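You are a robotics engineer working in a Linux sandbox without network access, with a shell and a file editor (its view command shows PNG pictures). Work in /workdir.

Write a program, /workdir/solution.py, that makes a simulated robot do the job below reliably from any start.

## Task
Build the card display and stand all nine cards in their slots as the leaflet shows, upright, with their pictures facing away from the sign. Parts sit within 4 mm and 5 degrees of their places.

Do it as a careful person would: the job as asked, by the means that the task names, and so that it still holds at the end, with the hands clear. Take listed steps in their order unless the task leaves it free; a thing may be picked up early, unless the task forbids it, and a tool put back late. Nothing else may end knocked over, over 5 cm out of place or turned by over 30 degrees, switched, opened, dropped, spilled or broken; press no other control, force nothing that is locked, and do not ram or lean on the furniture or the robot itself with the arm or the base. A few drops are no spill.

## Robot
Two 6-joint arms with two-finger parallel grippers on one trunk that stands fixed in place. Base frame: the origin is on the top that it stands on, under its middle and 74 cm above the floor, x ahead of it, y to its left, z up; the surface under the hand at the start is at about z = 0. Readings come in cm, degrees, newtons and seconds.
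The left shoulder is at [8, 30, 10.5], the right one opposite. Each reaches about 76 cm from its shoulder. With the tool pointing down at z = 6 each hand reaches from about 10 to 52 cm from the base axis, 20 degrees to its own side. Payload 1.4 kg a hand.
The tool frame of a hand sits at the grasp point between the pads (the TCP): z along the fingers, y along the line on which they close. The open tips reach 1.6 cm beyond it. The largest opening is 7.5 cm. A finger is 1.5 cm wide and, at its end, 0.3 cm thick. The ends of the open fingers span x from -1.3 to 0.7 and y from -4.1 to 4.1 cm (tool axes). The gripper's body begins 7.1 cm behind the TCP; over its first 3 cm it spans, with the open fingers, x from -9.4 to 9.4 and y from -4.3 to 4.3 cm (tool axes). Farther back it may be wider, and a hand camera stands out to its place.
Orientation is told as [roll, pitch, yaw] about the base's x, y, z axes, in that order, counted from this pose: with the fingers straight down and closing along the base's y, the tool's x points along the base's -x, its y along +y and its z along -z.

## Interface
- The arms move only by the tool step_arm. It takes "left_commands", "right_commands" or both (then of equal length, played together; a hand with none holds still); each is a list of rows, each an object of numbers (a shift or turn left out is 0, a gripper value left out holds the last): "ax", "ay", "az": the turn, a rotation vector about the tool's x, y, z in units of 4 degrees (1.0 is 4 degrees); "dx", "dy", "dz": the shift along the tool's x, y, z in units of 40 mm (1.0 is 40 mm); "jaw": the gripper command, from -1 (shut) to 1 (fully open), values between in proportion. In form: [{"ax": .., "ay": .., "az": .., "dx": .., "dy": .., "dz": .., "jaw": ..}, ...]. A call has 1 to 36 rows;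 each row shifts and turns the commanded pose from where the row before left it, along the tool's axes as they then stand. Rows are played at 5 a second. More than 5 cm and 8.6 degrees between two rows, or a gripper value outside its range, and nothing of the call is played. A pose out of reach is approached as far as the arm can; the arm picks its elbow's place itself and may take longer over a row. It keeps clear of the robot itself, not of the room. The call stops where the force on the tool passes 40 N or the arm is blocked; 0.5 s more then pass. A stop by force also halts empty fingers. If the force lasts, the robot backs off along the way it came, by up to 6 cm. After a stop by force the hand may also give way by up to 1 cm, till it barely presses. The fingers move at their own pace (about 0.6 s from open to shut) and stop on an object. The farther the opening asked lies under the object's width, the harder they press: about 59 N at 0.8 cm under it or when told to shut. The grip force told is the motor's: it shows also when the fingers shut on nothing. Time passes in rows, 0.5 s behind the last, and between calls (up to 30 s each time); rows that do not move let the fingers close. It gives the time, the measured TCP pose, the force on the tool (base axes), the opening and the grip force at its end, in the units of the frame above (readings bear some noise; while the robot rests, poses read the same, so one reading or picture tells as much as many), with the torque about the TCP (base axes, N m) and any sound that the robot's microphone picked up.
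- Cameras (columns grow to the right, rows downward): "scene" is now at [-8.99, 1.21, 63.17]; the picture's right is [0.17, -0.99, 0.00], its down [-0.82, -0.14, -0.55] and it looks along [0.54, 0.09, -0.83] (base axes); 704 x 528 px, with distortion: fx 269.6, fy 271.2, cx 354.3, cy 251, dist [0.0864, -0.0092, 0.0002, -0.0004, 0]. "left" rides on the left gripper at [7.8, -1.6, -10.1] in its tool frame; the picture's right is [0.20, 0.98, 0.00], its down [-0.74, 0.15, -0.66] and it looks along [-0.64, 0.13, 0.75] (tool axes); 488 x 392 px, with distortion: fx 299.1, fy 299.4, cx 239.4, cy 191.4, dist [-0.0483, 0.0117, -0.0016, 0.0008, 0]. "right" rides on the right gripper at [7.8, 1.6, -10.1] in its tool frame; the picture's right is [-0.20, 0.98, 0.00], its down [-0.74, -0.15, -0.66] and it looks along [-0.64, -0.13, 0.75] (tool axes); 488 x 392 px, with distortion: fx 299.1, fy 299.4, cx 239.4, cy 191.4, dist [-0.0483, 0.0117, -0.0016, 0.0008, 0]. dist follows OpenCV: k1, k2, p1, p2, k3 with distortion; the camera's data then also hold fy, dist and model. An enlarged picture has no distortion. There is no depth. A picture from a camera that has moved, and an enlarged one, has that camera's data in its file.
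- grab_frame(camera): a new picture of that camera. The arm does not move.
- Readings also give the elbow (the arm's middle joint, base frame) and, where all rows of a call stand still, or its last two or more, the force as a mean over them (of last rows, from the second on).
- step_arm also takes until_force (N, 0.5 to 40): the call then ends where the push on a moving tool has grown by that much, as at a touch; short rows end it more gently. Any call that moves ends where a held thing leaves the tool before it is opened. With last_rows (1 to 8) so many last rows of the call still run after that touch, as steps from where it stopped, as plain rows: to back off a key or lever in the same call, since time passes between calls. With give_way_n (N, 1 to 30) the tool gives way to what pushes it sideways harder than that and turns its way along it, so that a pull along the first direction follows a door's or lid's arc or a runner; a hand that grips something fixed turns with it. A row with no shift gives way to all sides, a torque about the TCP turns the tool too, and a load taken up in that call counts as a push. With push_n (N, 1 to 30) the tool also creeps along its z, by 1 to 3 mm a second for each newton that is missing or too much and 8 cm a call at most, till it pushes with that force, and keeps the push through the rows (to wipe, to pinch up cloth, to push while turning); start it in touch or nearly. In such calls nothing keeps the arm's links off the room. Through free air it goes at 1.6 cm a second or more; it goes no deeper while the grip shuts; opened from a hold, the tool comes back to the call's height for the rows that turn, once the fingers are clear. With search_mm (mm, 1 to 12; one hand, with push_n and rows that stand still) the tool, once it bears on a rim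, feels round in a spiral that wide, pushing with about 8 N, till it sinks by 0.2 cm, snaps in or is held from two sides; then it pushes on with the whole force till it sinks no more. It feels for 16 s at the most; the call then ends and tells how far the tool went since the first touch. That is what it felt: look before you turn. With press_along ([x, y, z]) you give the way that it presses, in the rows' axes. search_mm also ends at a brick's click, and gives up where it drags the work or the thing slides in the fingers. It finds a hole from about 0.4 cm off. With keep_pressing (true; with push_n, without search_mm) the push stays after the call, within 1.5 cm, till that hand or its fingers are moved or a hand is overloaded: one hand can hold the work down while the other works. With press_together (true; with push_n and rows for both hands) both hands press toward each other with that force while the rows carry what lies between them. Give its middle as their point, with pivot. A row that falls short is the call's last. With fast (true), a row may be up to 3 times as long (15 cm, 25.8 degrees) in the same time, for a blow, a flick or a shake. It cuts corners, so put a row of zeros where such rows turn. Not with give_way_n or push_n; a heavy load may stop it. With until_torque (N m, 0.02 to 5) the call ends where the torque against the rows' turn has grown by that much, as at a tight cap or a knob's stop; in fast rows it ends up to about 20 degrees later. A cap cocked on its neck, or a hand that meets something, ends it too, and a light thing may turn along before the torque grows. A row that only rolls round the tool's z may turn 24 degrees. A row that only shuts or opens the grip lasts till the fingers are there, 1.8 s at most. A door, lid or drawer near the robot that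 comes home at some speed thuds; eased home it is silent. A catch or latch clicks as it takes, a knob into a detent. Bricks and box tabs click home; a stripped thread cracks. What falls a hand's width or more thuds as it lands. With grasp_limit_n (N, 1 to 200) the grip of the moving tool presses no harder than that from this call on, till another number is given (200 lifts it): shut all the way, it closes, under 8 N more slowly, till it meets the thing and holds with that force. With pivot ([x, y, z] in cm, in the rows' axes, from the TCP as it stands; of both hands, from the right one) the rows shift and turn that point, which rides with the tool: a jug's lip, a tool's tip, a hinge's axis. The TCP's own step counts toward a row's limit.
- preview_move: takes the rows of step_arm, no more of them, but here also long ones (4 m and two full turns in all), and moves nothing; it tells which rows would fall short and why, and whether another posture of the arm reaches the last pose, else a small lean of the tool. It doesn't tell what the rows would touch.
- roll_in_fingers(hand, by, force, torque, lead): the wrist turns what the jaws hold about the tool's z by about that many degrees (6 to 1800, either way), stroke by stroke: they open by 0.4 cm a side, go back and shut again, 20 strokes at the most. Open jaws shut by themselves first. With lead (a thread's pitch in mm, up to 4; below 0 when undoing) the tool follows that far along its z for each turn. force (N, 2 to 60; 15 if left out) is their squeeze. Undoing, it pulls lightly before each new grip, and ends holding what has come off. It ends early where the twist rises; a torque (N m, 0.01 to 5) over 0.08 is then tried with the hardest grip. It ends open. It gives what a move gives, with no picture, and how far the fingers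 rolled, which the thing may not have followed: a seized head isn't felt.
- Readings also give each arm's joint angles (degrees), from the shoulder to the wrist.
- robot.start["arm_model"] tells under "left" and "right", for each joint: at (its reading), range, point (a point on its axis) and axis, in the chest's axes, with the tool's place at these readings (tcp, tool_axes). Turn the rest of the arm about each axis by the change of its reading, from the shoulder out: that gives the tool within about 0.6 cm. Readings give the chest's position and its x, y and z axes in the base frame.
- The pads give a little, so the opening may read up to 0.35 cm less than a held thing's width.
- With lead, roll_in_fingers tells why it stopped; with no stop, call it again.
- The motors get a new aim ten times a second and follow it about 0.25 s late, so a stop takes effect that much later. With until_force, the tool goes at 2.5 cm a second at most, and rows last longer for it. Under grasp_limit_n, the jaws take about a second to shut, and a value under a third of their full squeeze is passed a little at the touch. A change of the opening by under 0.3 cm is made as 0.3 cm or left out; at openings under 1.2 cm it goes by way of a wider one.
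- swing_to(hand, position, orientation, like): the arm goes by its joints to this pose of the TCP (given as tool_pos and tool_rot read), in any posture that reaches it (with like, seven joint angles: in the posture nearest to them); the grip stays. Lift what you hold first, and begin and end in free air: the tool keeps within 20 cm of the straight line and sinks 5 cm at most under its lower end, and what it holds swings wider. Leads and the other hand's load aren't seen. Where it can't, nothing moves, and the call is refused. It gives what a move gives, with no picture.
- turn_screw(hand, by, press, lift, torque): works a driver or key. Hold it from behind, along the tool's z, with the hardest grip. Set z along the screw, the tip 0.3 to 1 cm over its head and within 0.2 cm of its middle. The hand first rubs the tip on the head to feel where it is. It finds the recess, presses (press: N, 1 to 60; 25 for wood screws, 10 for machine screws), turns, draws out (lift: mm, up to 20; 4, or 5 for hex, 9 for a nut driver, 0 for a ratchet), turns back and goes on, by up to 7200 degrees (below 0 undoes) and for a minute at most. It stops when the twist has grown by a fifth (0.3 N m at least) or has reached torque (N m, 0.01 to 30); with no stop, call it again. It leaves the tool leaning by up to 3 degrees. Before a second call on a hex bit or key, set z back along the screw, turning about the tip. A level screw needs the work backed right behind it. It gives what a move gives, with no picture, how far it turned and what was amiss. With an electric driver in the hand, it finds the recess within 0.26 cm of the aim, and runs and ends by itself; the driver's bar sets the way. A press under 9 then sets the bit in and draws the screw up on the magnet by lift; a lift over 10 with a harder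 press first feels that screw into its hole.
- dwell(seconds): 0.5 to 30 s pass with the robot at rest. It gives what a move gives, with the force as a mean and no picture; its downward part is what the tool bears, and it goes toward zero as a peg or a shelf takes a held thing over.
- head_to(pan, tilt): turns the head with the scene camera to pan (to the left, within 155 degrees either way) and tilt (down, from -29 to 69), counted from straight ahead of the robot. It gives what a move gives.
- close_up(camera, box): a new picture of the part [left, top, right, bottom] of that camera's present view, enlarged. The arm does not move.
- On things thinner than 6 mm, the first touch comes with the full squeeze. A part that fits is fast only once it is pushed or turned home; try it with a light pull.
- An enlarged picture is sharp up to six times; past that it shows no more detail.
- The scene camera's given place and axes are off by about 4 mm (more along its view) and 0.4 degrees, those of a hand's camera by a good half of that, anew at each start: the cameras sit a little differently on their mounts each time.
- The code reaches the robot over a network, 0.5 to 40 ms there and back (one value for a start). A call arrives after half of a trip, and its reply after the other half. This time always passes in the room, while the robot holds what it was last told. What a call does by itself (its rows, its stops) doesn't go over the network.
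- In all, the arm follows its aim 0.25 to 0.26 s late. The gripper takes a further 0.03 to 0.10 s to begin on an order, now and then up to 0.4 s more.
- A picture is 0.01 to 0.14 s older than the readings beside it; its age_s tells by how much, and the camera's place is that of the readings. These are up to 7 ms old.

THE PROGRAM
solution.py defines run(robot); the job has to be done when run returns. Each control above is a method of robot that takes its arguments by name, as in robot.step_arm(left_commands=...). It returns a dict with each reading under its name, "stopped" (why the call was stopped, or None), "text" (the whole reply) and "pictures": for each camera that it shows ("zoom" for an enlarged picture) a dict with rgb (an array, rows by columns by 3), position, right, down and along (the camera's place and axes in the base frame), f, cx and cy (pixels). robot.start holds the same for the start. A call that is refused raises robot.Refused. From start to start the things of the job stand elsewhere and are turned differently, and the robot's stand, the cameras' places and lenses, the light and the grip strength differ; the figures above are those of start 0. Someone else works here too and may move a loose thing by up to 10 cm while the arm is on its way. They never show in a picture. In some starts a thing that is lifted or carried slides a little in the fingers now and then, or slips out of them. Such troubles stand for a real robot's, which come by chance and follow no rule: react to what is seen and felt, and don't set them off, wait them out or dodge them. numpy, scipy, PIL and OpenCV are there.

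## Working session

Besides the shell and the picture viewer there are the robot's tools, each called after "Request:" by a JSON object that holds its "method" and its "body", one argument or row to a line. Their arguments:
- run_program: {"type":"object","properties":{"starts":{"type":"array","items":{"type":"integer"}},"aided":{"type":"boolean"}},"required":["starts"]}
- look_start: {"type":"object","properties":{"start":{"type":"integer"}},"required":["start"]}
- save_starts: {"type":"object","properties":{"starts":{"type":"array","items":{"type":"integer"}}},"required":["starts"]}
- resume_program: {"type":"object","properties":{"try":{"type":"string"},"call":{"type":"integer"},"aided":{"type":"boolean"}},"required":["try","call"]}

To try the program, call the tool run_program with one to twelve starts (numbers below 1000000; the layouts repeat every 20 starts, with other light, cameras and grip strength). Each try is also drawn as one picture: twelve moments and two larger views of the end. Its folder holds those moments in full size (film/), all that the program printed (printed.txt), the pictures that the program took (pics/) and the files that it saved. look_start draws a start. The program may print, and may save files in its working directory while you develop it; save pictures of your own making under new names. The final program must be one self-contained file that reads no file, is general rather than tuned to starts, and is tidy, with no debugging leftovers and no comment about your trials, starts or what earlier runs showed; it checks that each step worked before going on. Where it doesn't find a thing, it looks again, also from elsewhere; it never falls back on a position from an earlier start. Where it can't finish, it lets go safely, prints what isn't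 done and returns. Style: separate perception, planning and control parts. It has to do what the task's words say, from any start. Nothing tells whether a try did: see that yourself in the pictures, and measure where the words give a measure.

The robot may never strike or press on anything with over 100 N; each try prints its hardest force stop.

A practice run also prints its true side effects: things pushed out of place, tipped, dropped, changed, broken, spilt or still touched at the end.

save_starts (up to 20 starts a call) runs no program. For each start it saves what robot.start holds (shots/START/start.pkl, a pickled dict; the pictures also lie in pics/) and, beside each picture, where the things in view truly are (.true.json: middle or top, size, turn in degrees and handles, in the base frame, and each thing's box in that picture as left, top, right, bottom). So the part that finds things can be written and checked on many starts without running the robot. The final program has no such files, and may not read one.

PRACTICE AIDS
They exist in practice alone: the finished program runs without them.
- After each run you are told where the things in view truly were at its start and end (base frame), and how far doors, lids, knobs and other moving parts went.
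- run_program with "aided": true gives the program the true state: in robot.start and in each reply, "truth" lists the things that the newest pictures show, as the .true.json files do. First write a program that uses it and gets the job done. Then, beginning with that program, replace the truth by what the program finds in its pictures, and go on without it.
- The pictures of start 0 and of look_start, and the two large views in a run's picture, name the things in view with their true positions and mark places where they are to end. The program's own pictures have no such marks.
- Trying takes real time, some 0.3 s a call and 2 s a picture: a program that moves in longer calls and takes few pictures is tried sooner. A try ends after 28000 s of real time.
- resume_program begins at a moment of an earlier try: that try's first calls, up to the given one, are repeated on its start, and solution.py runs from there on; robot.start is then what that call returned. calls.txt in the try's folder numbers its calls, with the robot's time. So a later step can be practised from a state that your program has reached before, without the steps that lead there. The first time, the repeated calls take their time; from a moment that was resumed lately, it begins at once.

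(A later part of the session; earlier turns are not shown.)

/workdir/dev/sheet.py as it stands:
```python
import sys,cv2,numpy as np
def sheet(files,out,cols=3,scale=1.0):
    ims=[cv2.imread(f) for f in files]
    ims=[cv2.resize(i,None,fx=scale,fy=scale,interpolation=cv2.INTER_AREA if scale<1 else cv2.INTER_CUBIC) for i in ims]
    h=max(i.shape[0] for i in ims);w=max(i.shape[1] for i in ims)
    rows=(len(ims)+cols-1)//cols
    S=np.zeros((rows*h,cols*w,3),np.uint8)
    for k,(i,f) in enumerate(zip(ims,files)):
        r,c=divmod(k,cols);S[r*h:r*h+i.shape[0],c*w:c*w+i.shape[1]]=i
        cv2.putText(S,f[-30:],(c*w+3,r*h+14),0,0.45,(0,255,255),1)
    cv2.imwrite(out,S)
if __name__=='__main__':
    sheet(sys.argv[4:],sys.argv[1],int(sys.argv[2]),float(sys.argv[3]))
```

View /workdir/view/a.png

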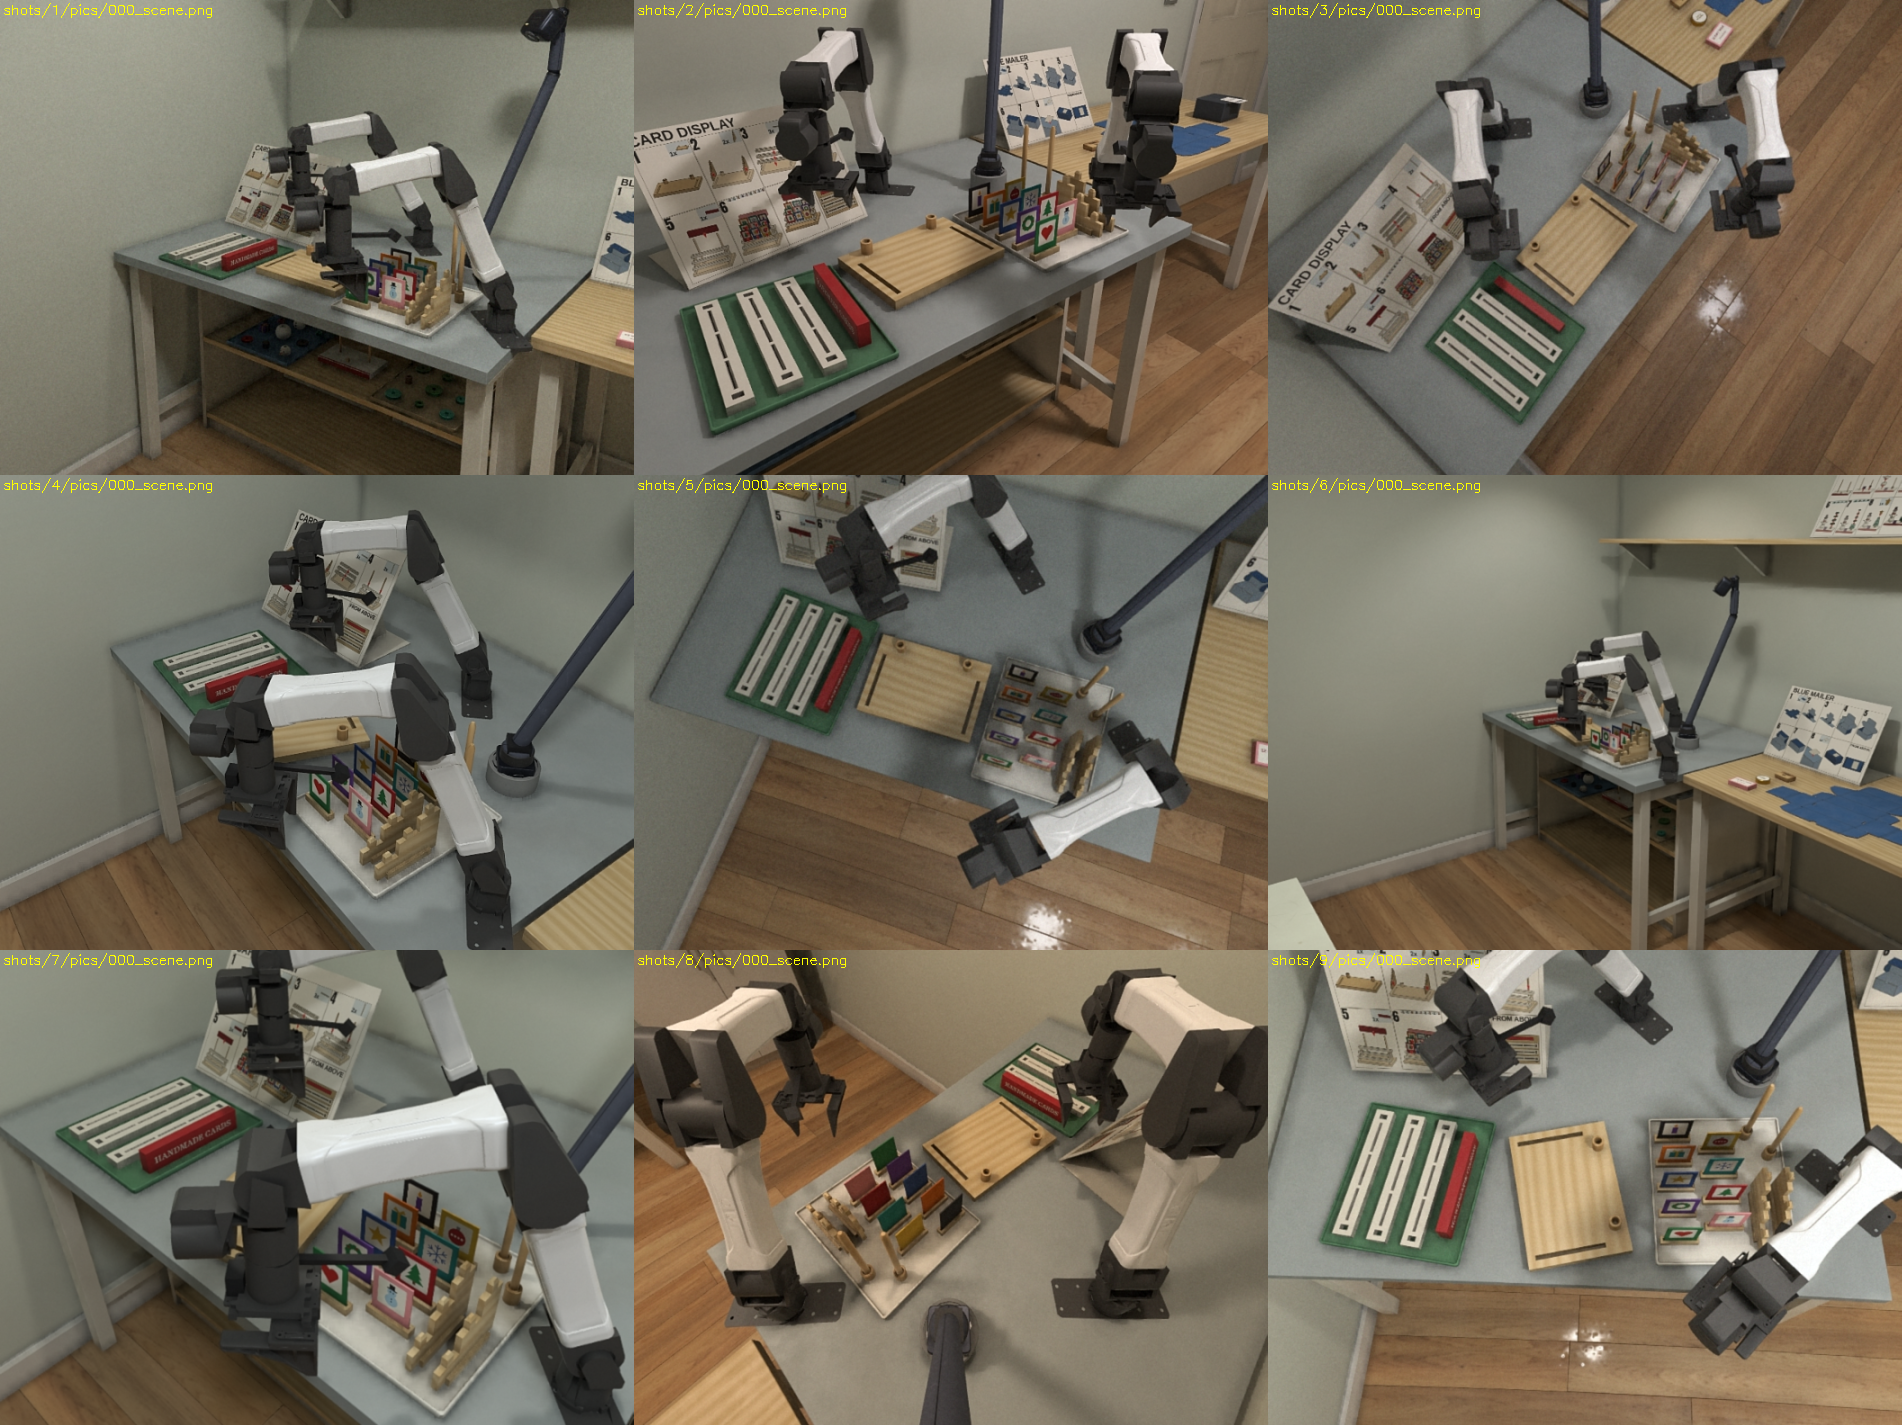

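View /workdir/view/b.png

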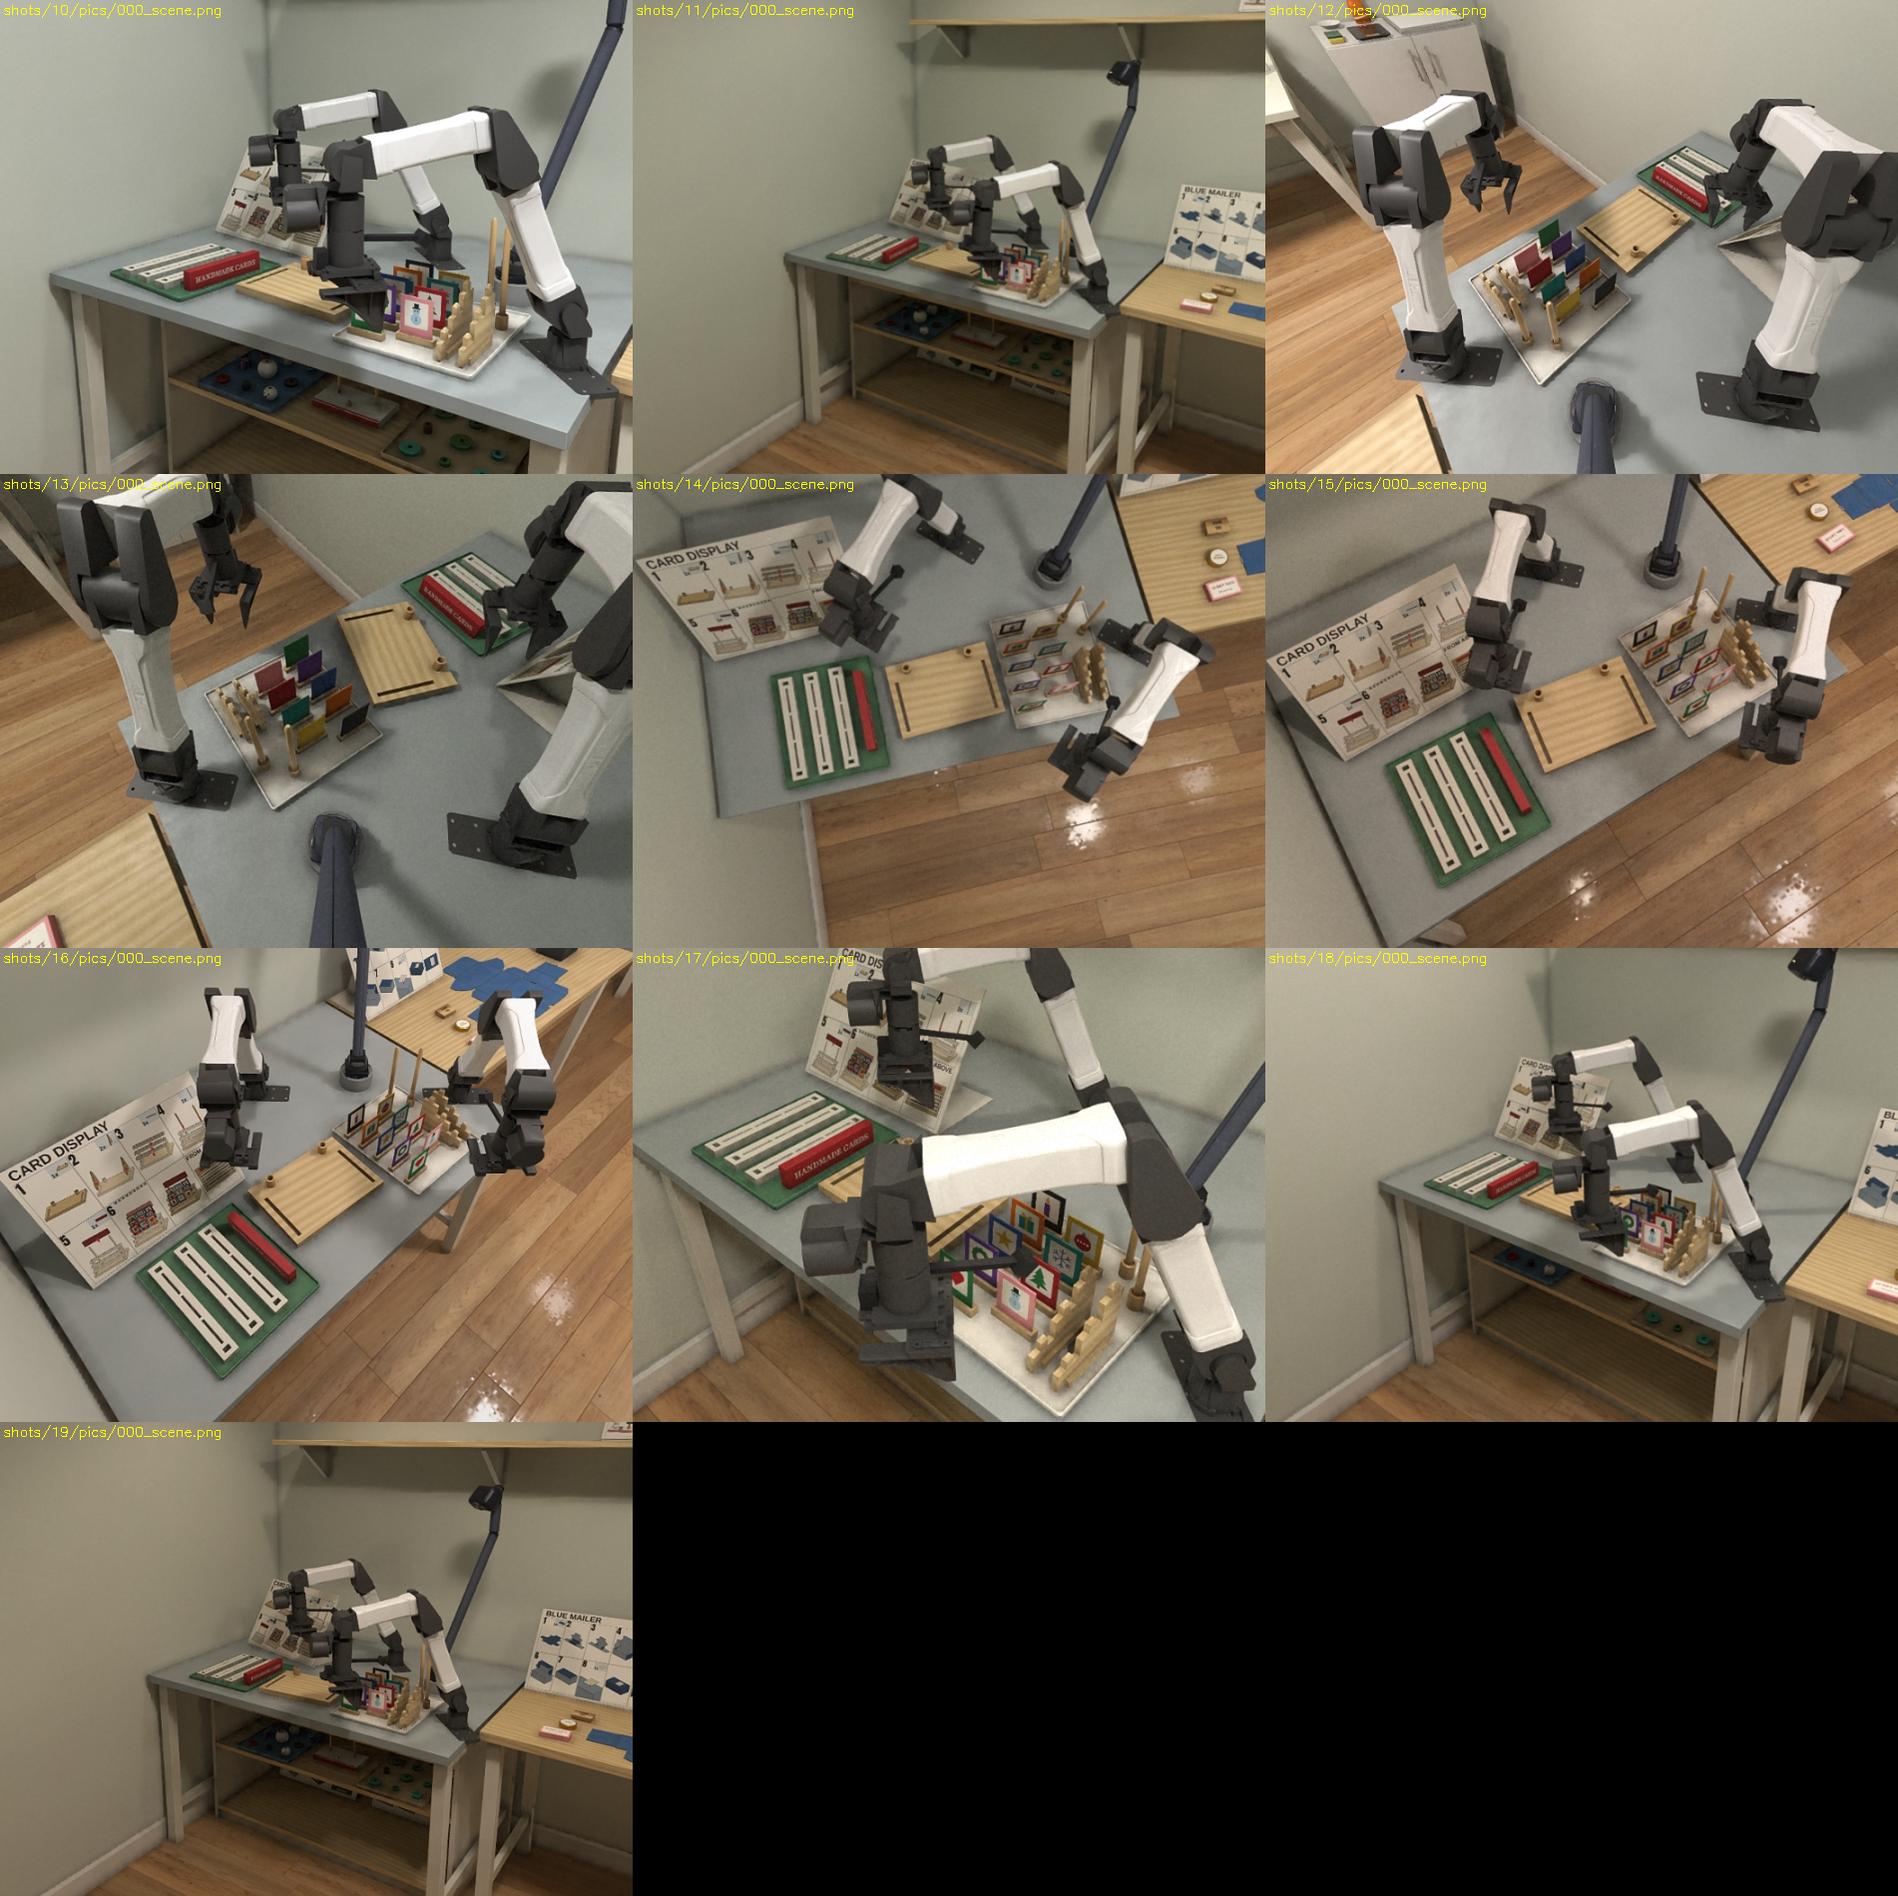

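```bash
cd /workdir; cat > solution.py <<'E'
import numpy as np
def run(robot):
    r=robot.close_up(camera='scene',box=[0,110,270,330])
    print(r['text']); print({k:(v if k!='rgb' else v.shape) for k,v in r['pictures']['zoom'].items()})
    r=robot.close_up(camera='scene',box=[0,220,150,330])
    r=robot.close_up(camera='scene',box=[80,190,270,330])
    r=robot.close_up(camera='scene',box=[330,140,570,320])
    r=robot.close_up(camera='scene',box=[200,210,440,390])
    r=robot.close_up(camera='scene',box=[30,270,330,500])
    print(r.keys())
    print(robot.start.get('truth'))
    print([a for a in dir(robot) if not a.startswith('_')])
E
```

```text
(no output)
```

Request:
{"method": "run_program", "body": {
  "starts": [2],
  "aided": true
}}

```text
start 2: the program ran to its end; ended at 0 s after 6 calls; force stops 0; side effects: none; picture: runs/003_start2/film.png
truly, at the start (base frame, cm): display base middle [42.0, -10.4, 2.5], turned 139.0 degrees; stepped side middle [22.6, 22.3, 6.2], turned 135.0 degrees; sign post middle [10.3, 9.4, 10.5], turned 135.0 degrees; stepped side middle [19.7, 25.1, 6.2], turned 135.0 degrees; sign post middle [10.5, 15.6, 10.5], turned 135.0 degrees; display sign middle [61.3, -21.2, 2.8], turned -140.0 degrees; card shelf middle [73.7, -35.9, 1.3], turned -140.0 degrees; red tree card middle [24.7, 15.1, 5.0], turned 135.0 degrees; blue star card middle [29.1, 7.0, 5.0], turned 135.0 degrees; yellow bauble card middle [17.1, 7.5, 5.0], turned 135.0 degrees; card shelf middle [69.4, -30.8, 1.3], turned -140.0 degrees; green heart card middle [36.7, 14.6, 5.0], turned 135.0 degrees; pink snowman card middle [28.6, 18.9, 5.0], turned 135.0 degrees; purple wreath card middle [32.9, 10.8, 5.0], turned 135.0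 degrees; card shelf middle [65.2, -25.8, 1.3], turned -140.0 degrees; orange gift card middle [25.2, 3.2, 5.0], turned 135.0 degrees
truly, at the end (base frame, cm): display base middle [42.0, -10.4, 2.5], turned 139.0 degrees; stepped side middle [22.6, 22.3, 6.2], turned 135.0 degrees; sign post middle [10.3, 9.4, 10.5], turned 135.0 degrees; stepped side middle [19.7, 25.1, 6.2], turned 135.0 degrees; sign post middle [10.5, 15.6, 10.5], turned 135.0 degrees; display sign middle [61.3, -21.2, 2.8], turned -140.0 degrees; card shelf middle [73.7, -35.9, 1.3], turned -140.0 degrees; red tree card middle [24.7, 15.1, 5.0], turned 135.0 degrees; blue star card middle [29.1, 7.0, 5.0], turned 135.0 degrees; yellow bauble card middle [17.1, 7.5, 5.0], turned 135.0 degrees; card shelf middle [69.4, -30.8, 1.3], turned -140.0 degrees; green heart card middle [36.7, 14.6, 5.0], turned 135.0 degrees; pink snowman card middle [28.6, 18.9, 5.0], turned 135.0 degrees; purple wreath card middle [32.9, 10.8, 5.0], turned 135.0 degrees; card shelf middle [65.2, -25.8, 1.3], turned -140.0 degrees; orange gift card middle [25.2, 3.2, 5.0], turned 135.0 degrees
ray([131.52,   8.68,  55.58]), 'right': array([-0.1372,  0.9905,  0.    ]), 'down': array([ 0.4546,  0.063 , -0.8885]), 'along': array([-0.8801, -0.1219, -0.4589]), 'f': 1370.4, 'cx': 867.4, 'cy': 335.8, 'age_s': 0.129, 'rgb': (525, 704, 3)}
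dict_keys(['stopped', 'text', '2.33 times; it has an f, cx and cy of its own', 'truth', 'pictures'])
[{'name': 'display base', 'centre': [42.0, -10.4, 2.5], 'size': [28.0, 20.0, 5.0], 'yaw': 139.0, 'tilt': 0, 'foot_top_z': [0.0, 5.0]}, {'name': 'stepped side', 'centre': [22.6, 22.3, 6.2], 'size': [0.9, 13.5, 11.4], 'yaw': 135.0, 'tilt': 0, 'foot_top_z': [0.5, 11.9]}, {'name': 'sign post', 'centre': [10.3, 9.4, 10.5], 'size': [1.2, 1.2, 20.0], 'yaw': 135.0, 'tilt': 0, 'foot_top_z': [0.5, 20.5]}, {'name': 'stepped side', 'centre': [19.7, 25.1, 6.2], 'size': [0.9, 13.5, 11.4], 'yaw': 135.0, 'tilt': 0, 'foot_top_z': [0.5, 11.9]}, {'name': 'sign post', 'centre': [10.5, 15.6, 10.5], 'size': [1.2, 1.2, 20.0], 'yaw': 135.0, 'tilt': 0, 'foot_top_z': [0.5, 20.5]}, {'name': 'display sign', 'centre': [61.3, -21.2, 2.8], 'size': [21.0, 2.2, 4.5], 'yaw': -140.0, 'tilt': 0, 'foot_top_z': [0.5, 5.0]}, {'name': 'card shelf', 'centre': [73.7, -35.9, 1.3], 'size': [27.0, 3.6, 1.6], 'yaw': -140.0, 'tilt': 0, 'foot_top_z': [0.5, 2.1]}, {'name': 'red tree card', 'centre': [24.7, 15.1, 5.0], 'size': [6.4, 0.2, 8.5], 'yaw': 135.0, 'tilt': 0, 'foot_top_z': [0.7, 9.2]}, {'name': 'blue star card', 'centre': [29.1, 7.0, 5.0], 'size': [6.4, 0.2, 8.5], 'yaw': 135.0, 'tilt': 0, 'foot_top_z': [0.7, 9.2]}, {'name': 'yellow bauble card', 'centre': [17.1, 7.5, 5.0], 'size': [6.4, 0.2, 8.5], 'yaw': 135.0, 'tilt': 0, 'foot_top_z': [0.7, 9.2]}, {'name': 'card shelf', 'centre': [69.4, -30.8, 1.3], 'size': [27.0, 3.6, 1.6], 'yaw': -140.0, 'tilt': 0, 'foot_top_z': [0.5, 2.1]}, {'name': 'green heart card', 'centre': [36.7, 14.6, 5.0], 'size': [6.4, 0.2, 8.5], 'yaw': 135.0, 'tilt': 0, 'foot_top_z': [0.7, 9.2]}, {'name': 'pink snowman card', 'centre': [28.6, 18.9, 5.0], 'size': [6.4, 0.2, 8.5], 'yaw': 135.0, 'tilt':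 0, 'foot_top_z': [0.7, 9.2]}, {'name': 'purple wreath card', 'centre': [32.9, 10.8, 5.0], 'size': [6.4, 0.2, 8.5], 'yaw': 135.0, 'tilt': 0, 'foot_top_z': [0.7, 9.2]}, {'name': 'card shelf', 'centre': [65.2, -25.8, 1.3], 'size': [27.0, 3.6, 1.6], 'yaw': -140.0, 'tilt': 0, 'foot_top_z': [0.5, 2.1]}, {'name': 'orange gift card', 'centre': [25.2, 3.2, 5.0], 'size': [6.4, 0.2, 8.5], 'yaw': 135.0, 'tilt': 0, 'foot_top_z': [0.7, 9.2]}]
['Refused', 'start']
```

```bash
cd /workdir; cat > solution.py <<'E'
import numpy as np, time
from scipy.spatial.transform import Rotation as Ro
R0=np.diag([-1.,1,-1])
def rot(rpy): return Ro.from_euler('xyz',rpy,degrees=True).as_matrix()@R0
def run(robot):
    t=time.time()
    r=robot.step_arm(right_commands=[{'dz':-1}]*3)
    print(time.time()-t);print(r['text']); print(r.keys(), r['pictures'].keys())
    r=robot.step_arm(right_commands=[{'dz':0}]*3)
    print(time.time()-t);print(r['text'])
    r=robot.swing_to(hand='right',position=[28,-5,28],orientation=[0,0,30])
    print(time.time()-t);print(r['text'])
    r=robot.grab_frame(camera='scene')
    print(time.time()-t);print(r['text'])
    for box in ([0,110,280,390],[0,200,110,290],[60,165,170,255],[110,135,220,225],[160,115,270,205],[50,280,160,380],[110,250,220,340],[160,220,270,310],[190,190,300,280]):
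        r=robot.close_up(camera='scene',box=box)
    print(time.time()-t)
E
```

```text
(no output)
```

Request:
{"method": "run_program", "body": {
  "starts": [16]
}}

```text
start 16: the program crashed; ended at 2 s after 3 calls; force stops 0; side effects: none; picture: runs/004_start16/film.png
truly, at the start (base frame, cm): display base middle [41.9, -10.9, 2.5], turned 132.0 degrees; stepped side middle [22.6, 22.3, 6.2], turned 135.0 degrees; sign post middle [10.3, 9.4, 10.5], turned 135.0 degrees; stepped side middle [19.7, 25.1, 6.2], turned 135.0 degrees; sign post middle [10.5, 15.6, 10.5], turned 135.0 degrees; display sign middle [59.7, -22.9, 2.8], turned -133.0 degrees; card shelf middle [73.7, -36.0, 1.3], turned -133.0 degrees; red tree card middle [24.7, 15.1, 5.0], turned 135.0 degrees; blue star card middle [29.1, 7.0, 5.0], turned 135.0 degrees; yellow bauble card middle [17.1, 7.5, 5.0], turned 135.0 degrees; card shelf middle [68.8, -31.5, 1.3], turned -133.0 degrees; green heart card middle [36.7, 14.6, 5.0], turned 135.0 degrees; pink snowman card middle [28.6, 18.9, 5.0], turned 135.0 degrees; purple wreath card middle [32.9, 10.8, 5.0], turned 135.0 degrees; card shelf middle [64.0, -27.0, 1.3], turned -133.0 degrees; orange gift card middle [25.2, 3.2, 5.0], turned 135.0 degrees
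truly, at the end (base frame, cm): display base middle [41.9, -10.9, 2.5], turned 132.0 degrees; stepped side middle [22.6, 22.3, 6.2], turned 135.0 degrees; sign post middle [10.3, 9.4, 10.5], turned 135.0 degrees; stepped side middle [19.7, 25.1, 6.2], turned 135.0 degrees; sign post middle [10.5, 15.6, 10.5], turned 135.0 degrees; display sign middle [59.7, -22.9, 2.8], turned -133.0 degrees; card shelf middle [73.7, -36.0, 1.3], turned -133.0 degrees; red tree card middle [24.7, 15.1, 5.0], turned 135.0 degrees; blue star card middle [29.1, 7.0, 5.0], turned 135.0 degrees; yellow bauble card middle [17.1, 7.5, 5.0], turned 135.0 degrees; card shelf middle [68.8, -31.5, 1.3], turned -133.0 degrees; green heart card middle [36.7, 14.6, 5.0], turned 135.0 degrees; pink snowman card middle [28.6, 18.9, 5.0], turned 135.0 degrees; purple wreath card middle [32.9, 10.8, 5.0], turned 135.0 degrees; card shelf middle [64.0, -27.0, 1.3], turned -133.0 degrees; orange gift card middle [25.2, 3.2, 5.0], turned 135.0 degrees
: [39.76, -29.58, 14.6]
right_tool_rot: [0.3, 1.2, 0.0]
right_contact_force: [1.2, -0.1, 1.0]
right_torque: [-0.02, 0.0, -0.02]
right_width: 7.5
right_grasp_force: 0.0
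right_joint angles: [0.5, 26.6, 0.0, 67.1, 87.5, 89.7, 0.5]
right_elbow: [19.81, -29.89, 34.08]
right hand out of reach, approached as far as the arm can: row 1 (row 1: joint 4 at its end (1 is at the shoulder); short by 1.5 cm and 0.0 degrees)
right joints allow a turn about the tool's z of: [120.0, -120.0]
chest position: [-0.01, -0.0, 10.52]
chest axes: [[1.0, 0.0, 0.0], [0.0, 1.0, 0.0], [0.0, 0.0, 1.0]]
dict_keys(['stopped', 'text', 'clock', 'left_tool_pos', 'left_tool_rot', 'left_contact_force', 'left_torque', 'left_width', 'left_grasp_force', 'left_joint angles', 'left_elbow', 'right_tool_pos', 'right_tool_rot', 'right_contact_force', 'right_torque', 'right_width', 'right_grasp_force', 'right_joint angles', 'right_elbow', 'right hand out of reach, approached as far as the arm can', "right joints allow a turn about the tool's z of", 'chest position', 'chest axes', 'pictures']) dict_keys([])
0.5088989734649658
clock: 1.9
left_tool_pos: [39.68, 29.58, 11.53]
left_tool_rot: [-0.4, 0.9, 0.0]
left_contact_force: [-0.3, 0.2, 0.2]
left_mean force: [0.39, 0.02, -0.08]
left_torque: [0.0, 0.0, 0.02]
left_width: 7.5
left_grasp_force: 0.1
left_joint angles: [0.5, 25.3, 0.0, 76.0, 79.6, 89.6, 0.5]
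left_elbow: [19.32, 29.9, 34.39]
right_tool_pos: [39.75, -29.58, 14.6]
right_tool_rot: [0.3, 1.2, 0.0]
right_contact_force: [-0.8, -0.1, 0.3]
right_mean force: [-0.5, -0.17, -0.06]
right_torque: [0.03, -0.02, -0.01]
right_width: 7.5
right_grasp_force: 0.0
right_joint angles: [0.5, 26.6, 0.0, 67.1, 87.5, 89.7, 0.5]
right_elbow: [19.81, -29.89, 34.08]
right joints allow a turn about the tool's z of: [120.0, -120.0]
chest position: [-0.01, -0.0, 10.52]
chest axes: [[1.0, 0.0, 0.0], [0.0, 1.0, 0.0], [0.0, 0.0, 1.0]]
Traceback (most recent call last):
  File "solution.py", line 11, in run
    r=robot.swing_to(hand='right',position=[28,-5,28],orientation=[0,0,30])
Refused: it found no way there; nothing moved
```

```bash
cd /workdir; cat > dev/kin.py <<'E'
import numpy as np
from scipy.spatial.transform import Rotation as Ro
R0=np.diag([-1.,1,-1])
def rot(rpy): return Ro.from_euler('xyz',rpy,degrees=True).as_matrix()@R0
def rpy(R): return Ro.from_matrix(R@R0).as_euler('xyz',degrees=True)
def rodr(v):
    t=np.sqrt(v@v)
    if t<1e-12: return np.eye(3)
    k=v/t;K=np.array([[0,-k[2],k[1]],[k[2],0,-k[0]],[-k[1],k[0],0]])
    return np.eye(3)+np.sin(t)*K+(1-np.cos(t))*K@K
class Arm:
    def __init__(s,start,hand):
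        m=start['arm_model'][hand]; s.idx=[0,1,3,4,5,6]
        s.at=np.array(m['at'])[s.idx]; s.rng=np.array(m['range'])[s.idx]
        c=np.array(start['chest position'])
        s.pt=np.array(m['point'])[s.idx]+c; s.ax=np.array(m['axis'])[s.idx]; s.ax/=np.linalg.norm(s.ax,axis=1)[:,None]
        s.tcp=np.array(m['tcp'])+c; U,_,V=np.linalg.svd(np.array(m['tool_axes']).T); s.R=U@V
    def chain(s,q):
        R=np.eye(3);t=np.zeros(3);P=[];A=[]
        for i in range(6):
            P.append(R@s.pt[i]+t);A.append(R@s.ax[i])
            Ri=rodr(s.ax[i]*np.radians(q[i]-s.at[i]))
            t=t+R@(s.pt[i]-Ri@s.pt[i]);R=R@Ri
        return R@s.tcp+t,R@s.R,np.array(P),np.array(A)
    def fk(s,q): return s.chain(q)[:2]
    def ik(s,p,R,q0=None,clip=True,n=40):
        q=np.array(s.at if q0 is None else q0,float)
        for it in range(n):
            pp,RR,P,A=s.chain(q)
            e=np.r_[p-pp,20*Ro.from_matrix(R@RR.T).as_rotvec()]
            if e@e<1e-5:break
            J=np.r_[np.cross(A,pp-P).T,20*A.T]
            dq=np.degrees(np.linalg.solve(J.T@J+0.05*np.eye(6),J.T@e))
            dq*=min(1,25/np.abs(dq).max())
            q=q+dq
            if clip:q=np.clip(q,s.rng[:,0],s.rng[:,1])
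        return q,np.sqrt(e@e)
E
python3 - <<'E'
import sys;sys.path.insert(0,'dev')
from kin import *
import pickle
d=pickle.load(open('shots/16/start.pkl','rb'))
a=Arm(d,'right')
p,R=a.fk([0.5, 26.6, 67.1, 87.5, 89.7, 0.5]);print(p,rpy(R))
np.set_printoptions(precision=2,suppress=True)
print(a.chain([0,0,90,0,90,0]))
# minimal outward tilt for radial distance r (from j1 axis) and height z
print('z\\r', list(range(15,80,5)))
for z in range(0,50,3):
    row=[]
    for r in range(15,80,5):
        ok=[]
        for t in range(-30,121,5):
            q,e=a.ik(np.array([6+r,-30,z]),rot([0,-t,0]))
            if e<0.05: ok.append(t)
        row.append(f'{min(ok):4d}:{max(ok):3d}' if ok else '    -   ')
    print(f'{z:3d}',' '.join(row))
E
```

```text
[ 39.73816759 -29.5838764   14.60316802] [ 0.28790849  1.21132833 -0.00571108]
(array([ 56.52, -30.  ,  38.52]), array([[-0.,  0.,  1.],
       [ 0.,  1., -0.],
       [-1.,  0., -0.]]), array([[  5.99, -30.  ,   6.43],
       [  7.99, -29.99,  10.52],
       [  7.99, -30.  ,  36.92],
       [ 32.49, -30.  ,  42.93],
       [ 39.9 , -30.  ,  46.87],
       [ 43.43, -30.  ,  42.92]]), array([[ 0.,  0.,  1.],
       [-0.,  1.,  0.],
       [-0.,  1.,  0.],
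       [-0.,  1., -0.],
       [-0., -0., -1.],
       [ 1., -0., -0.]]))
z\r [15, 20, 25, 30, 35, 40, 45, 50, 55, 60, 65, 70, 75]
  0  -30: 45  -30: 50  -30: 55  -30: 65  -20: 75  -10: 75    0: 80   10: 85   20: 90   30: 95   45:105   55:120   75:110
  3  -30: 50  -30: 55  -30: 60  -25: 65  -15: 80  -10: 80    0: 85   10: 90   20: 95   35:100   45:105   60:120   75:115
  6  -30: 55  -30: 65  -25: 65  -20: 70  -15: 85   -5: 85    5: 90   15: 90   25: 95   35:100   45:110   60:120   75:120
  9  -30: 55  -25: 70  -20: 75  -15: 80  -10: 90    0: 90    5: 90   15: 95   30:100   40:105   50:110   60:120   80:120
 12  -20: 60  -15: 70  -15: 80  -10: 85   -5: 95    5: 95   10: 95   20:100   30:105   40:105   50:115   65:120   80:120
 15   -5: 65   -5: 75   -5: 90    0: 90    5:100   10:100   15:100   25:105   35:105   45:110   55:115   65:120   85:120
 18    5: 70    5: 80    5: 95    5: 95   10:105   15:105   20:105   30:105   40:110   50:115   60:120   70:120   85:120
 21   15: 75   10: 85   10:105   10:105   15:110   20:110   25:110   35:110   45:115   50:115   60:120   75:120   90:120
 24   25: 80   20: 90   20:110   20:115   20:115   25:115   30:115   40:115   45:115   55:120   65:120   80:120   95:120
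 27   35: 90   25:100   25:115   25:120   25:120   30:115   35:115   45:120   50:120   60:120   70:120   80:120  100:120
 30   40: 95   35:105   30:120   30:120   30:120   35:120   40:120   50:120   55:120   65:120   75:120   85:120  110:120
 33   45:100   40:120   40:120   35:120   40:120   40:120   45:120   55:120   60:120   70:120   80:120   90:120     -   
 36   50:110   45:120   45:120   45:120   45:120   50:120   55:120   60:120   65:120   75:120   85:120  100:120     -   
 39   60:120   55:120   50:120   50:120   50:120   55:120   60:120   65:120   75:120   80:120   90:120  105:120     -   
 42   65:120   60:120   55:120   55:120   55:120   60:120   65:120   70:120   80:120   85:120   95:120  115:120     -   
 45   70:120   65:120   65:120   60:120   65:120   70:120   75:120   80:120   85:120   90:120  105:120     -        -   
 48   75:120   70:120   70:120   70:120   70:120   75:120   80:120   85:120   90:120  100:120  110:120     -        -   
```

```bash
cd /workdir; cp dev/kin.py solution.py; cat >> solution.py <<'E'
import time
def tilted(yaw,t): return rodr(np.array([0,0,np.radians(yaw)]))@rot([0,-t,0])
def run(robot):
    t=time.time()
    r=robot.swing_to(hand='right',position=[30,-10,30],orientation=list(rpy(tilted(40,45))))
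    print(time.time()-t);print(r['text'])
    r=robot.grab_frame(camera='scene')
    print(time.time()-t);print(r['text'])
    for box in ([0,110,280,390],[0,200,110,290],[60,165,170,255],[110,135,220,225],[160,115,270,205],[50,280,160,380],[110,250,220,340],[160,220,270,310],[190,190,300,280]):
        r=robot.close_up(camera='scene',box=box)
    print(time.time()-t)
E
```

```text
(no output)
```

Request:
{"method": "run_program", "body": {
  "starts": [16]
}}

```text
start 16: the program ran to its end; ended at 1 s after 11 calls; force stops 0; side effects: none; picture: runs/005_start16/film.png
truly, at the start (base frame, cm): display base middle [41.9, -10.9, 2.5], turned 132.0 degrees; stepped side middle [22.6, 22.3, 6.2], turned 135.0 degrees; sign post middle [10.3, 9.4, 10.5], turned 135.0 degrees; stepped side middle [19.7, 25.1, 6.2], turned 135.0 degrees; sign post middle [10.5, 15.6, 10.5], turned 135.0 degrees; display sign middle [59.7, -22.9, 2.8], turned -133.0 degrees; card shelf middle [73.7, -36.0, 1.3], turned -133.0 degrees; red tree card middle [24.7, 15.1, 5.0], turned 135.0 degrees; blue star card middle [29.1, 7.0, 5.0], turned 135.0 degrees; yellow bauble card middle [17.1, 7.5, 5.0], turned 135.0 degrees; card shelf middle [68.8, -31.5, 1.3], turned -133.0 degrees; green heart card middle [36.7, 14.6, 5.0], turned 135.0 degrees; pink snowman card middle [28.6, 18.9, 5.0], turned 135.0 degrees; purple wreath card middle [32.9, 10.8, 5.0], turned 135.0 degrees; card shelf middle [64.0, -27.0, 1.3], turned -133.0 degrees; orange gift card middle [25.2, 3.2, 5.0], turned 135.0 degrees
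truly, at the end (base frame, cm): display base middle [41.9, -10.9, 2.5], turned 132.0 degrees; stepped side middle [22.6, 22.3, 6.2], turned 135.0 degrees; sign post middle [10.3, 9.4, 10.5], turned 135.0 degrees; stepped side middle [19.7, 25.1, 6.2], turned 135.0 degrees; sign post middle [10.5, 15.6, 10.5], turned 135.0 degrees; display sign middle [59.7, -22.9, 2.8], turned -133.0 degrees; card shelf middle [73.7, -36.0, 1.3], turned -133.0 degrees; red tree card middle [24.7, 15.1, 5.0], turned 135.0 degrees; blue star card middle [29.1, 7.0, 5.0], turned 135.0 degrees; yellow bauble card middle [17.1, 7.5, 5.0], turned 135.0 degrees; card shelf middle [68.8, -31.5, 1.3], turned -133.0 degrees; green heart card middle [36.7, 14.6, 5.0], turned 135.0 degrees; pink snowman card middle [28.6, 18.9, 5.0], turned 135.0 degrees; purple wreath card middle [32.9, 10.8, 5.0], turned 135.0 degrees; card shelf middle [64.0, -27.0, 1.3], turned -133.0 degrees; orange gift card middle [25.2, 3.2, 5.0], turned 135.0 degrees
0.39960408210754395
clock: 1.2
left_tool_pos: [39.68, 29.57, 11.54]
left_tool_rot: [-0.4, 0.9, 0.0]
left_contact_force: [0.9, 0.0, 0.3]
left_torque: [0.0, -0.01, 0.01]
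left_width: 7.5
left_grasp_force: 0.1
left_joint angles: [0.5, 25.3, 0.0, 76.0, 79.6, 89.6, 0.5]
left_elbow: [19.32, 29.9, 34.39]
right_tool_pos: [29.96, -9.95, 30.5]
right_tool_rot: [0.4, -46.2, 39.7]
right_contact_force: [1.0, -0.6, 1.5]
right_torque: [0.01, -0.01, 0.02]
right_width: 7.5
right_grasp_force: 0.0
right_joint angles: [39.7, -13.1, 0.0, 82.9, 64.0, 89.6, -0.1]
right_elbow: [2.91, -32.49, 36.18]
chest position: [-0.01, -0.0, 10.52]
chest axes: [[1.0, -0.0001, 0.0], [0.0001, 1.0, 0.0], [0.0, 0.0, 1.0]]
0.9983301162719727
taken
4.4224534034729
```

```bash
cd /workdir; ls runs/005_start16 runs/005_start16/*/; cat runs/005_start16/calls.txt | head -5; python3 dev/sheet.py view/a.png 3 0.9 runs/005_start16/pics/*zoom.png
```

```text
runs/005_start16:
calls.txt
film
film.png
pics
printed.txt
solution.py

runs/005_start16/film/:
00_0s.png
01_0s.png
02_0s.png
03_1s.png
04_1s.png
05_1s.png
06_1s.png
07_1s.png
08_1s.png
09_1s.png
10_1s.png
11_1s.png

runs/005_start16/pics/:
000_left.json
000_left.png
000_right.json
000_right.png
000_scene.json
000_scene.png
002_scene.json
002_scene.png
003_zoom.json
003_zoom.png
004_zoom.json
004_zoom.png
005_zoom.json
005_zoom.png
006_zoom.json
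006_zoom.png
007_zoom.json
007_zoom.png
008_zoom.json
008_zoom.png
009_zoom.json
009_zoom.png
010_zoom.json
010_zoom.png
011_zoom.json
011_zoom.png
1 1.2 s swing_to
2 1.2 s grab_frame
3 1.2 s close_up
4 1.2 s close_up
5 1.3 s close_up
```

View /workdir/view/a.png

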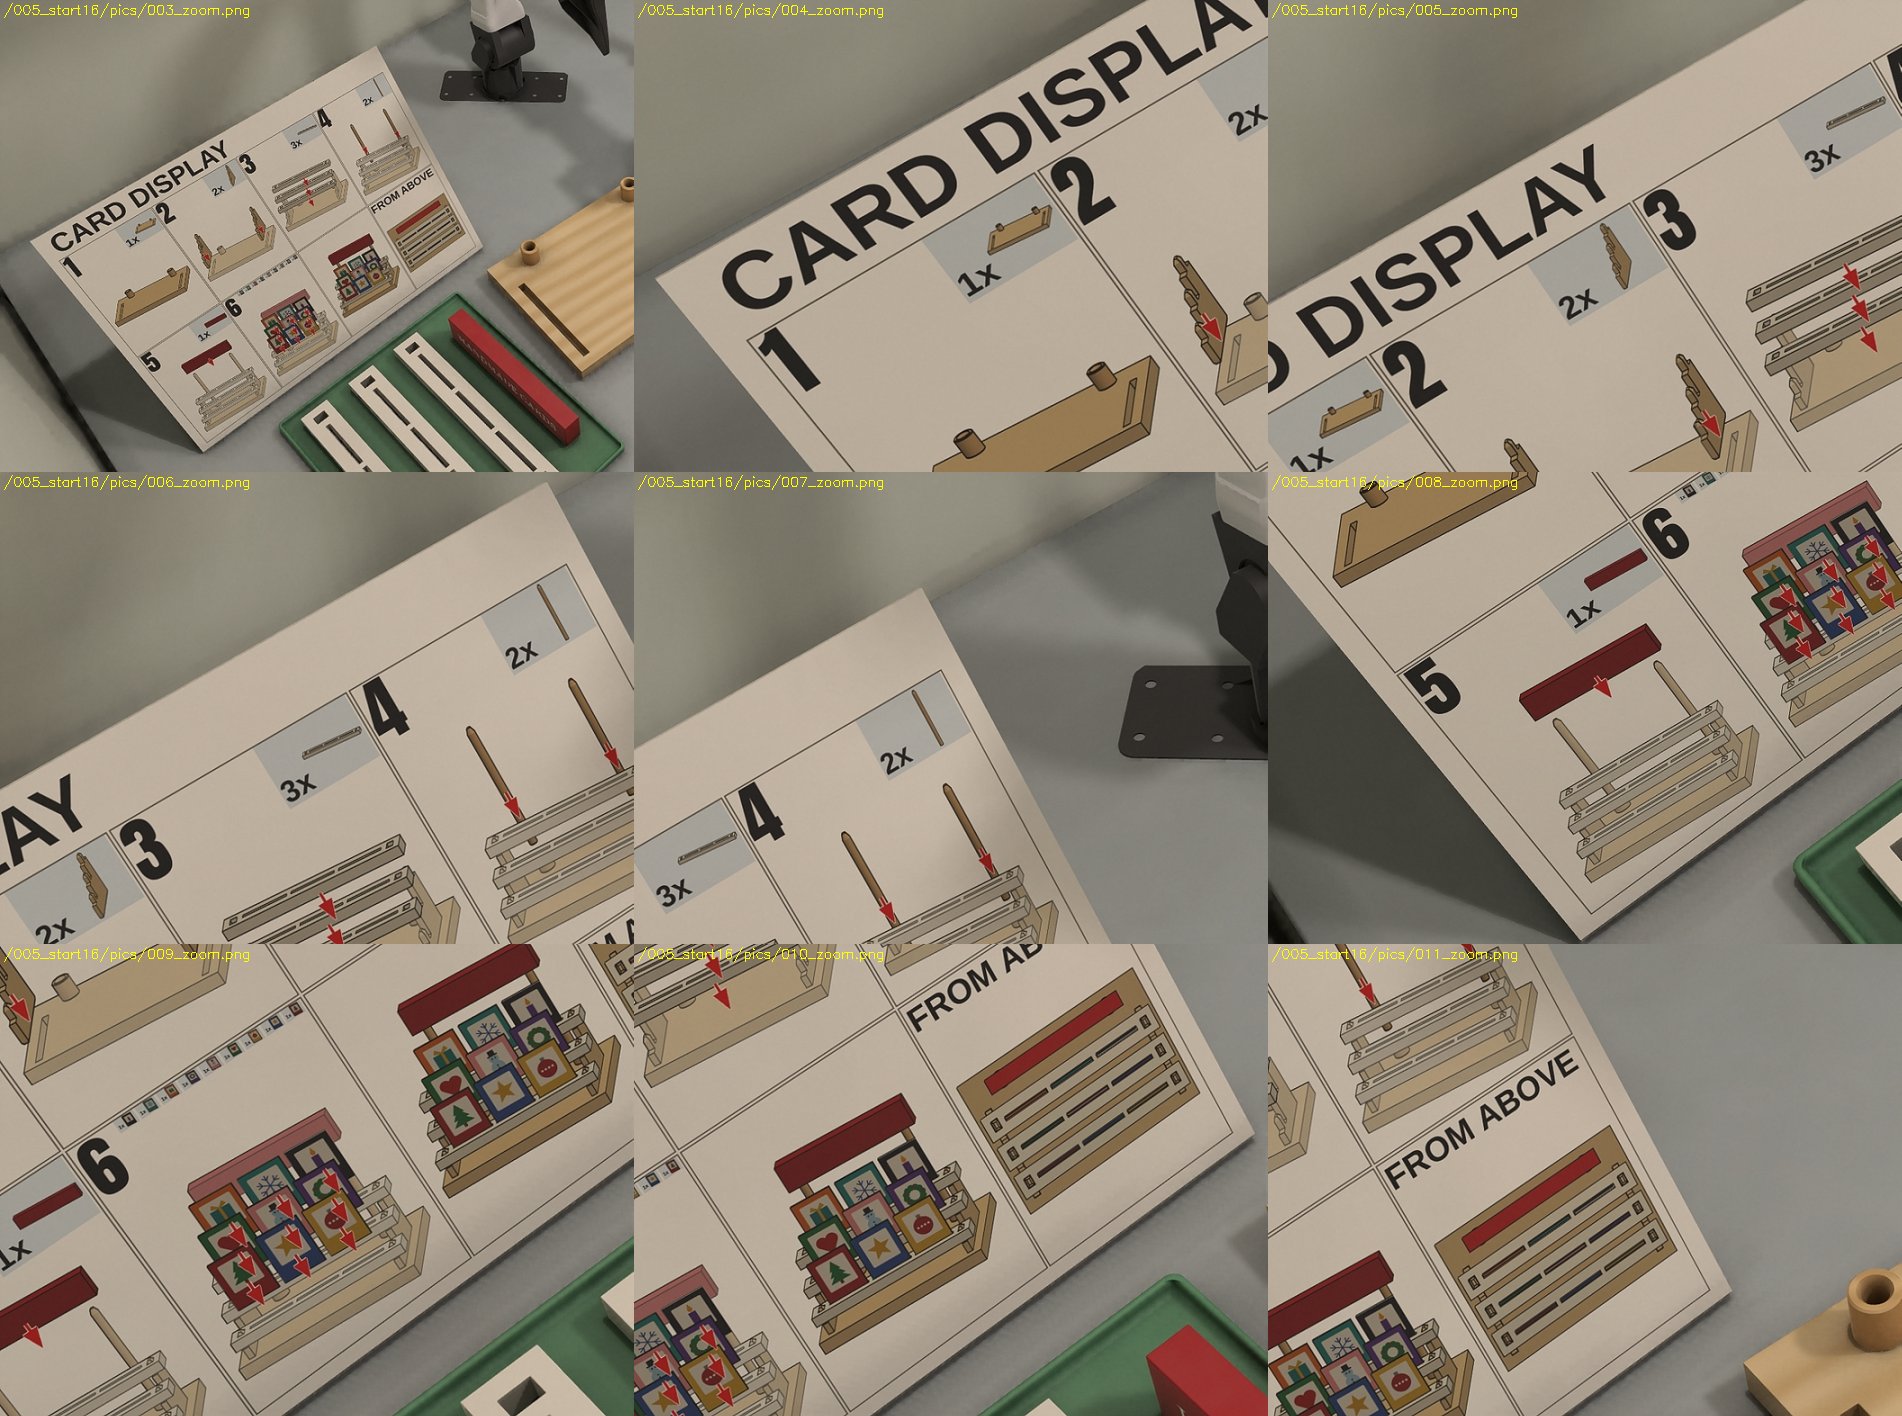

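```bash
cd /workdir; cp dev/kin.py solution.py; cat >> solution.py <<'E'
def tilted(yaw,t): return rodr(np.array([0,0,np.radians(yaw)]))@rot([0,-t,0])
def proj(c,P):
    d=np.array(P)-c['position'];z=d@c['along']
    return c['cx']+c['f']*(d@c['right'])/z,c['cy']+c['f']*(d@c['down'])/z,c['f']/z
def run(robot):
    T=robot.start['truth']
    r=robot.swing_to(hand='right',position=[20,-30,30],orientation=list(rpy(tilted(0,45))))
    r=robot.swing_to(hand='left',position=[-5,60,30],orientation=list(rpy(tilted(110,45))))
    r=robot.grab_frame(camera='scene'); c=r['pictures']['scene']
    def shot(P,w):
        u,v,s=proj(c,P); h=w*s/2
        try: robot.close_up(camera='scene',box=[int(max(0,u-h)),int(max(0,v-.75*h)),int(min(704,u+h)),int(min(528,v+.75*h))])
        except robot.Refused as e: print(e)
    g=lambda n:[np.array(t['centre']) for t in T if t['name']==n]
    shot(np.mean(g('stepped side'),0),24)
    shot(np.mean(g('sign post'),0),32)
    shot(g('display base')[0],42)
    shot(g('display sign')[0],30)
    shot(np.mean(g('card shelf'),0),42)
    shot(g('red tree card')[0],30)
E
```

```text
(no output)
```

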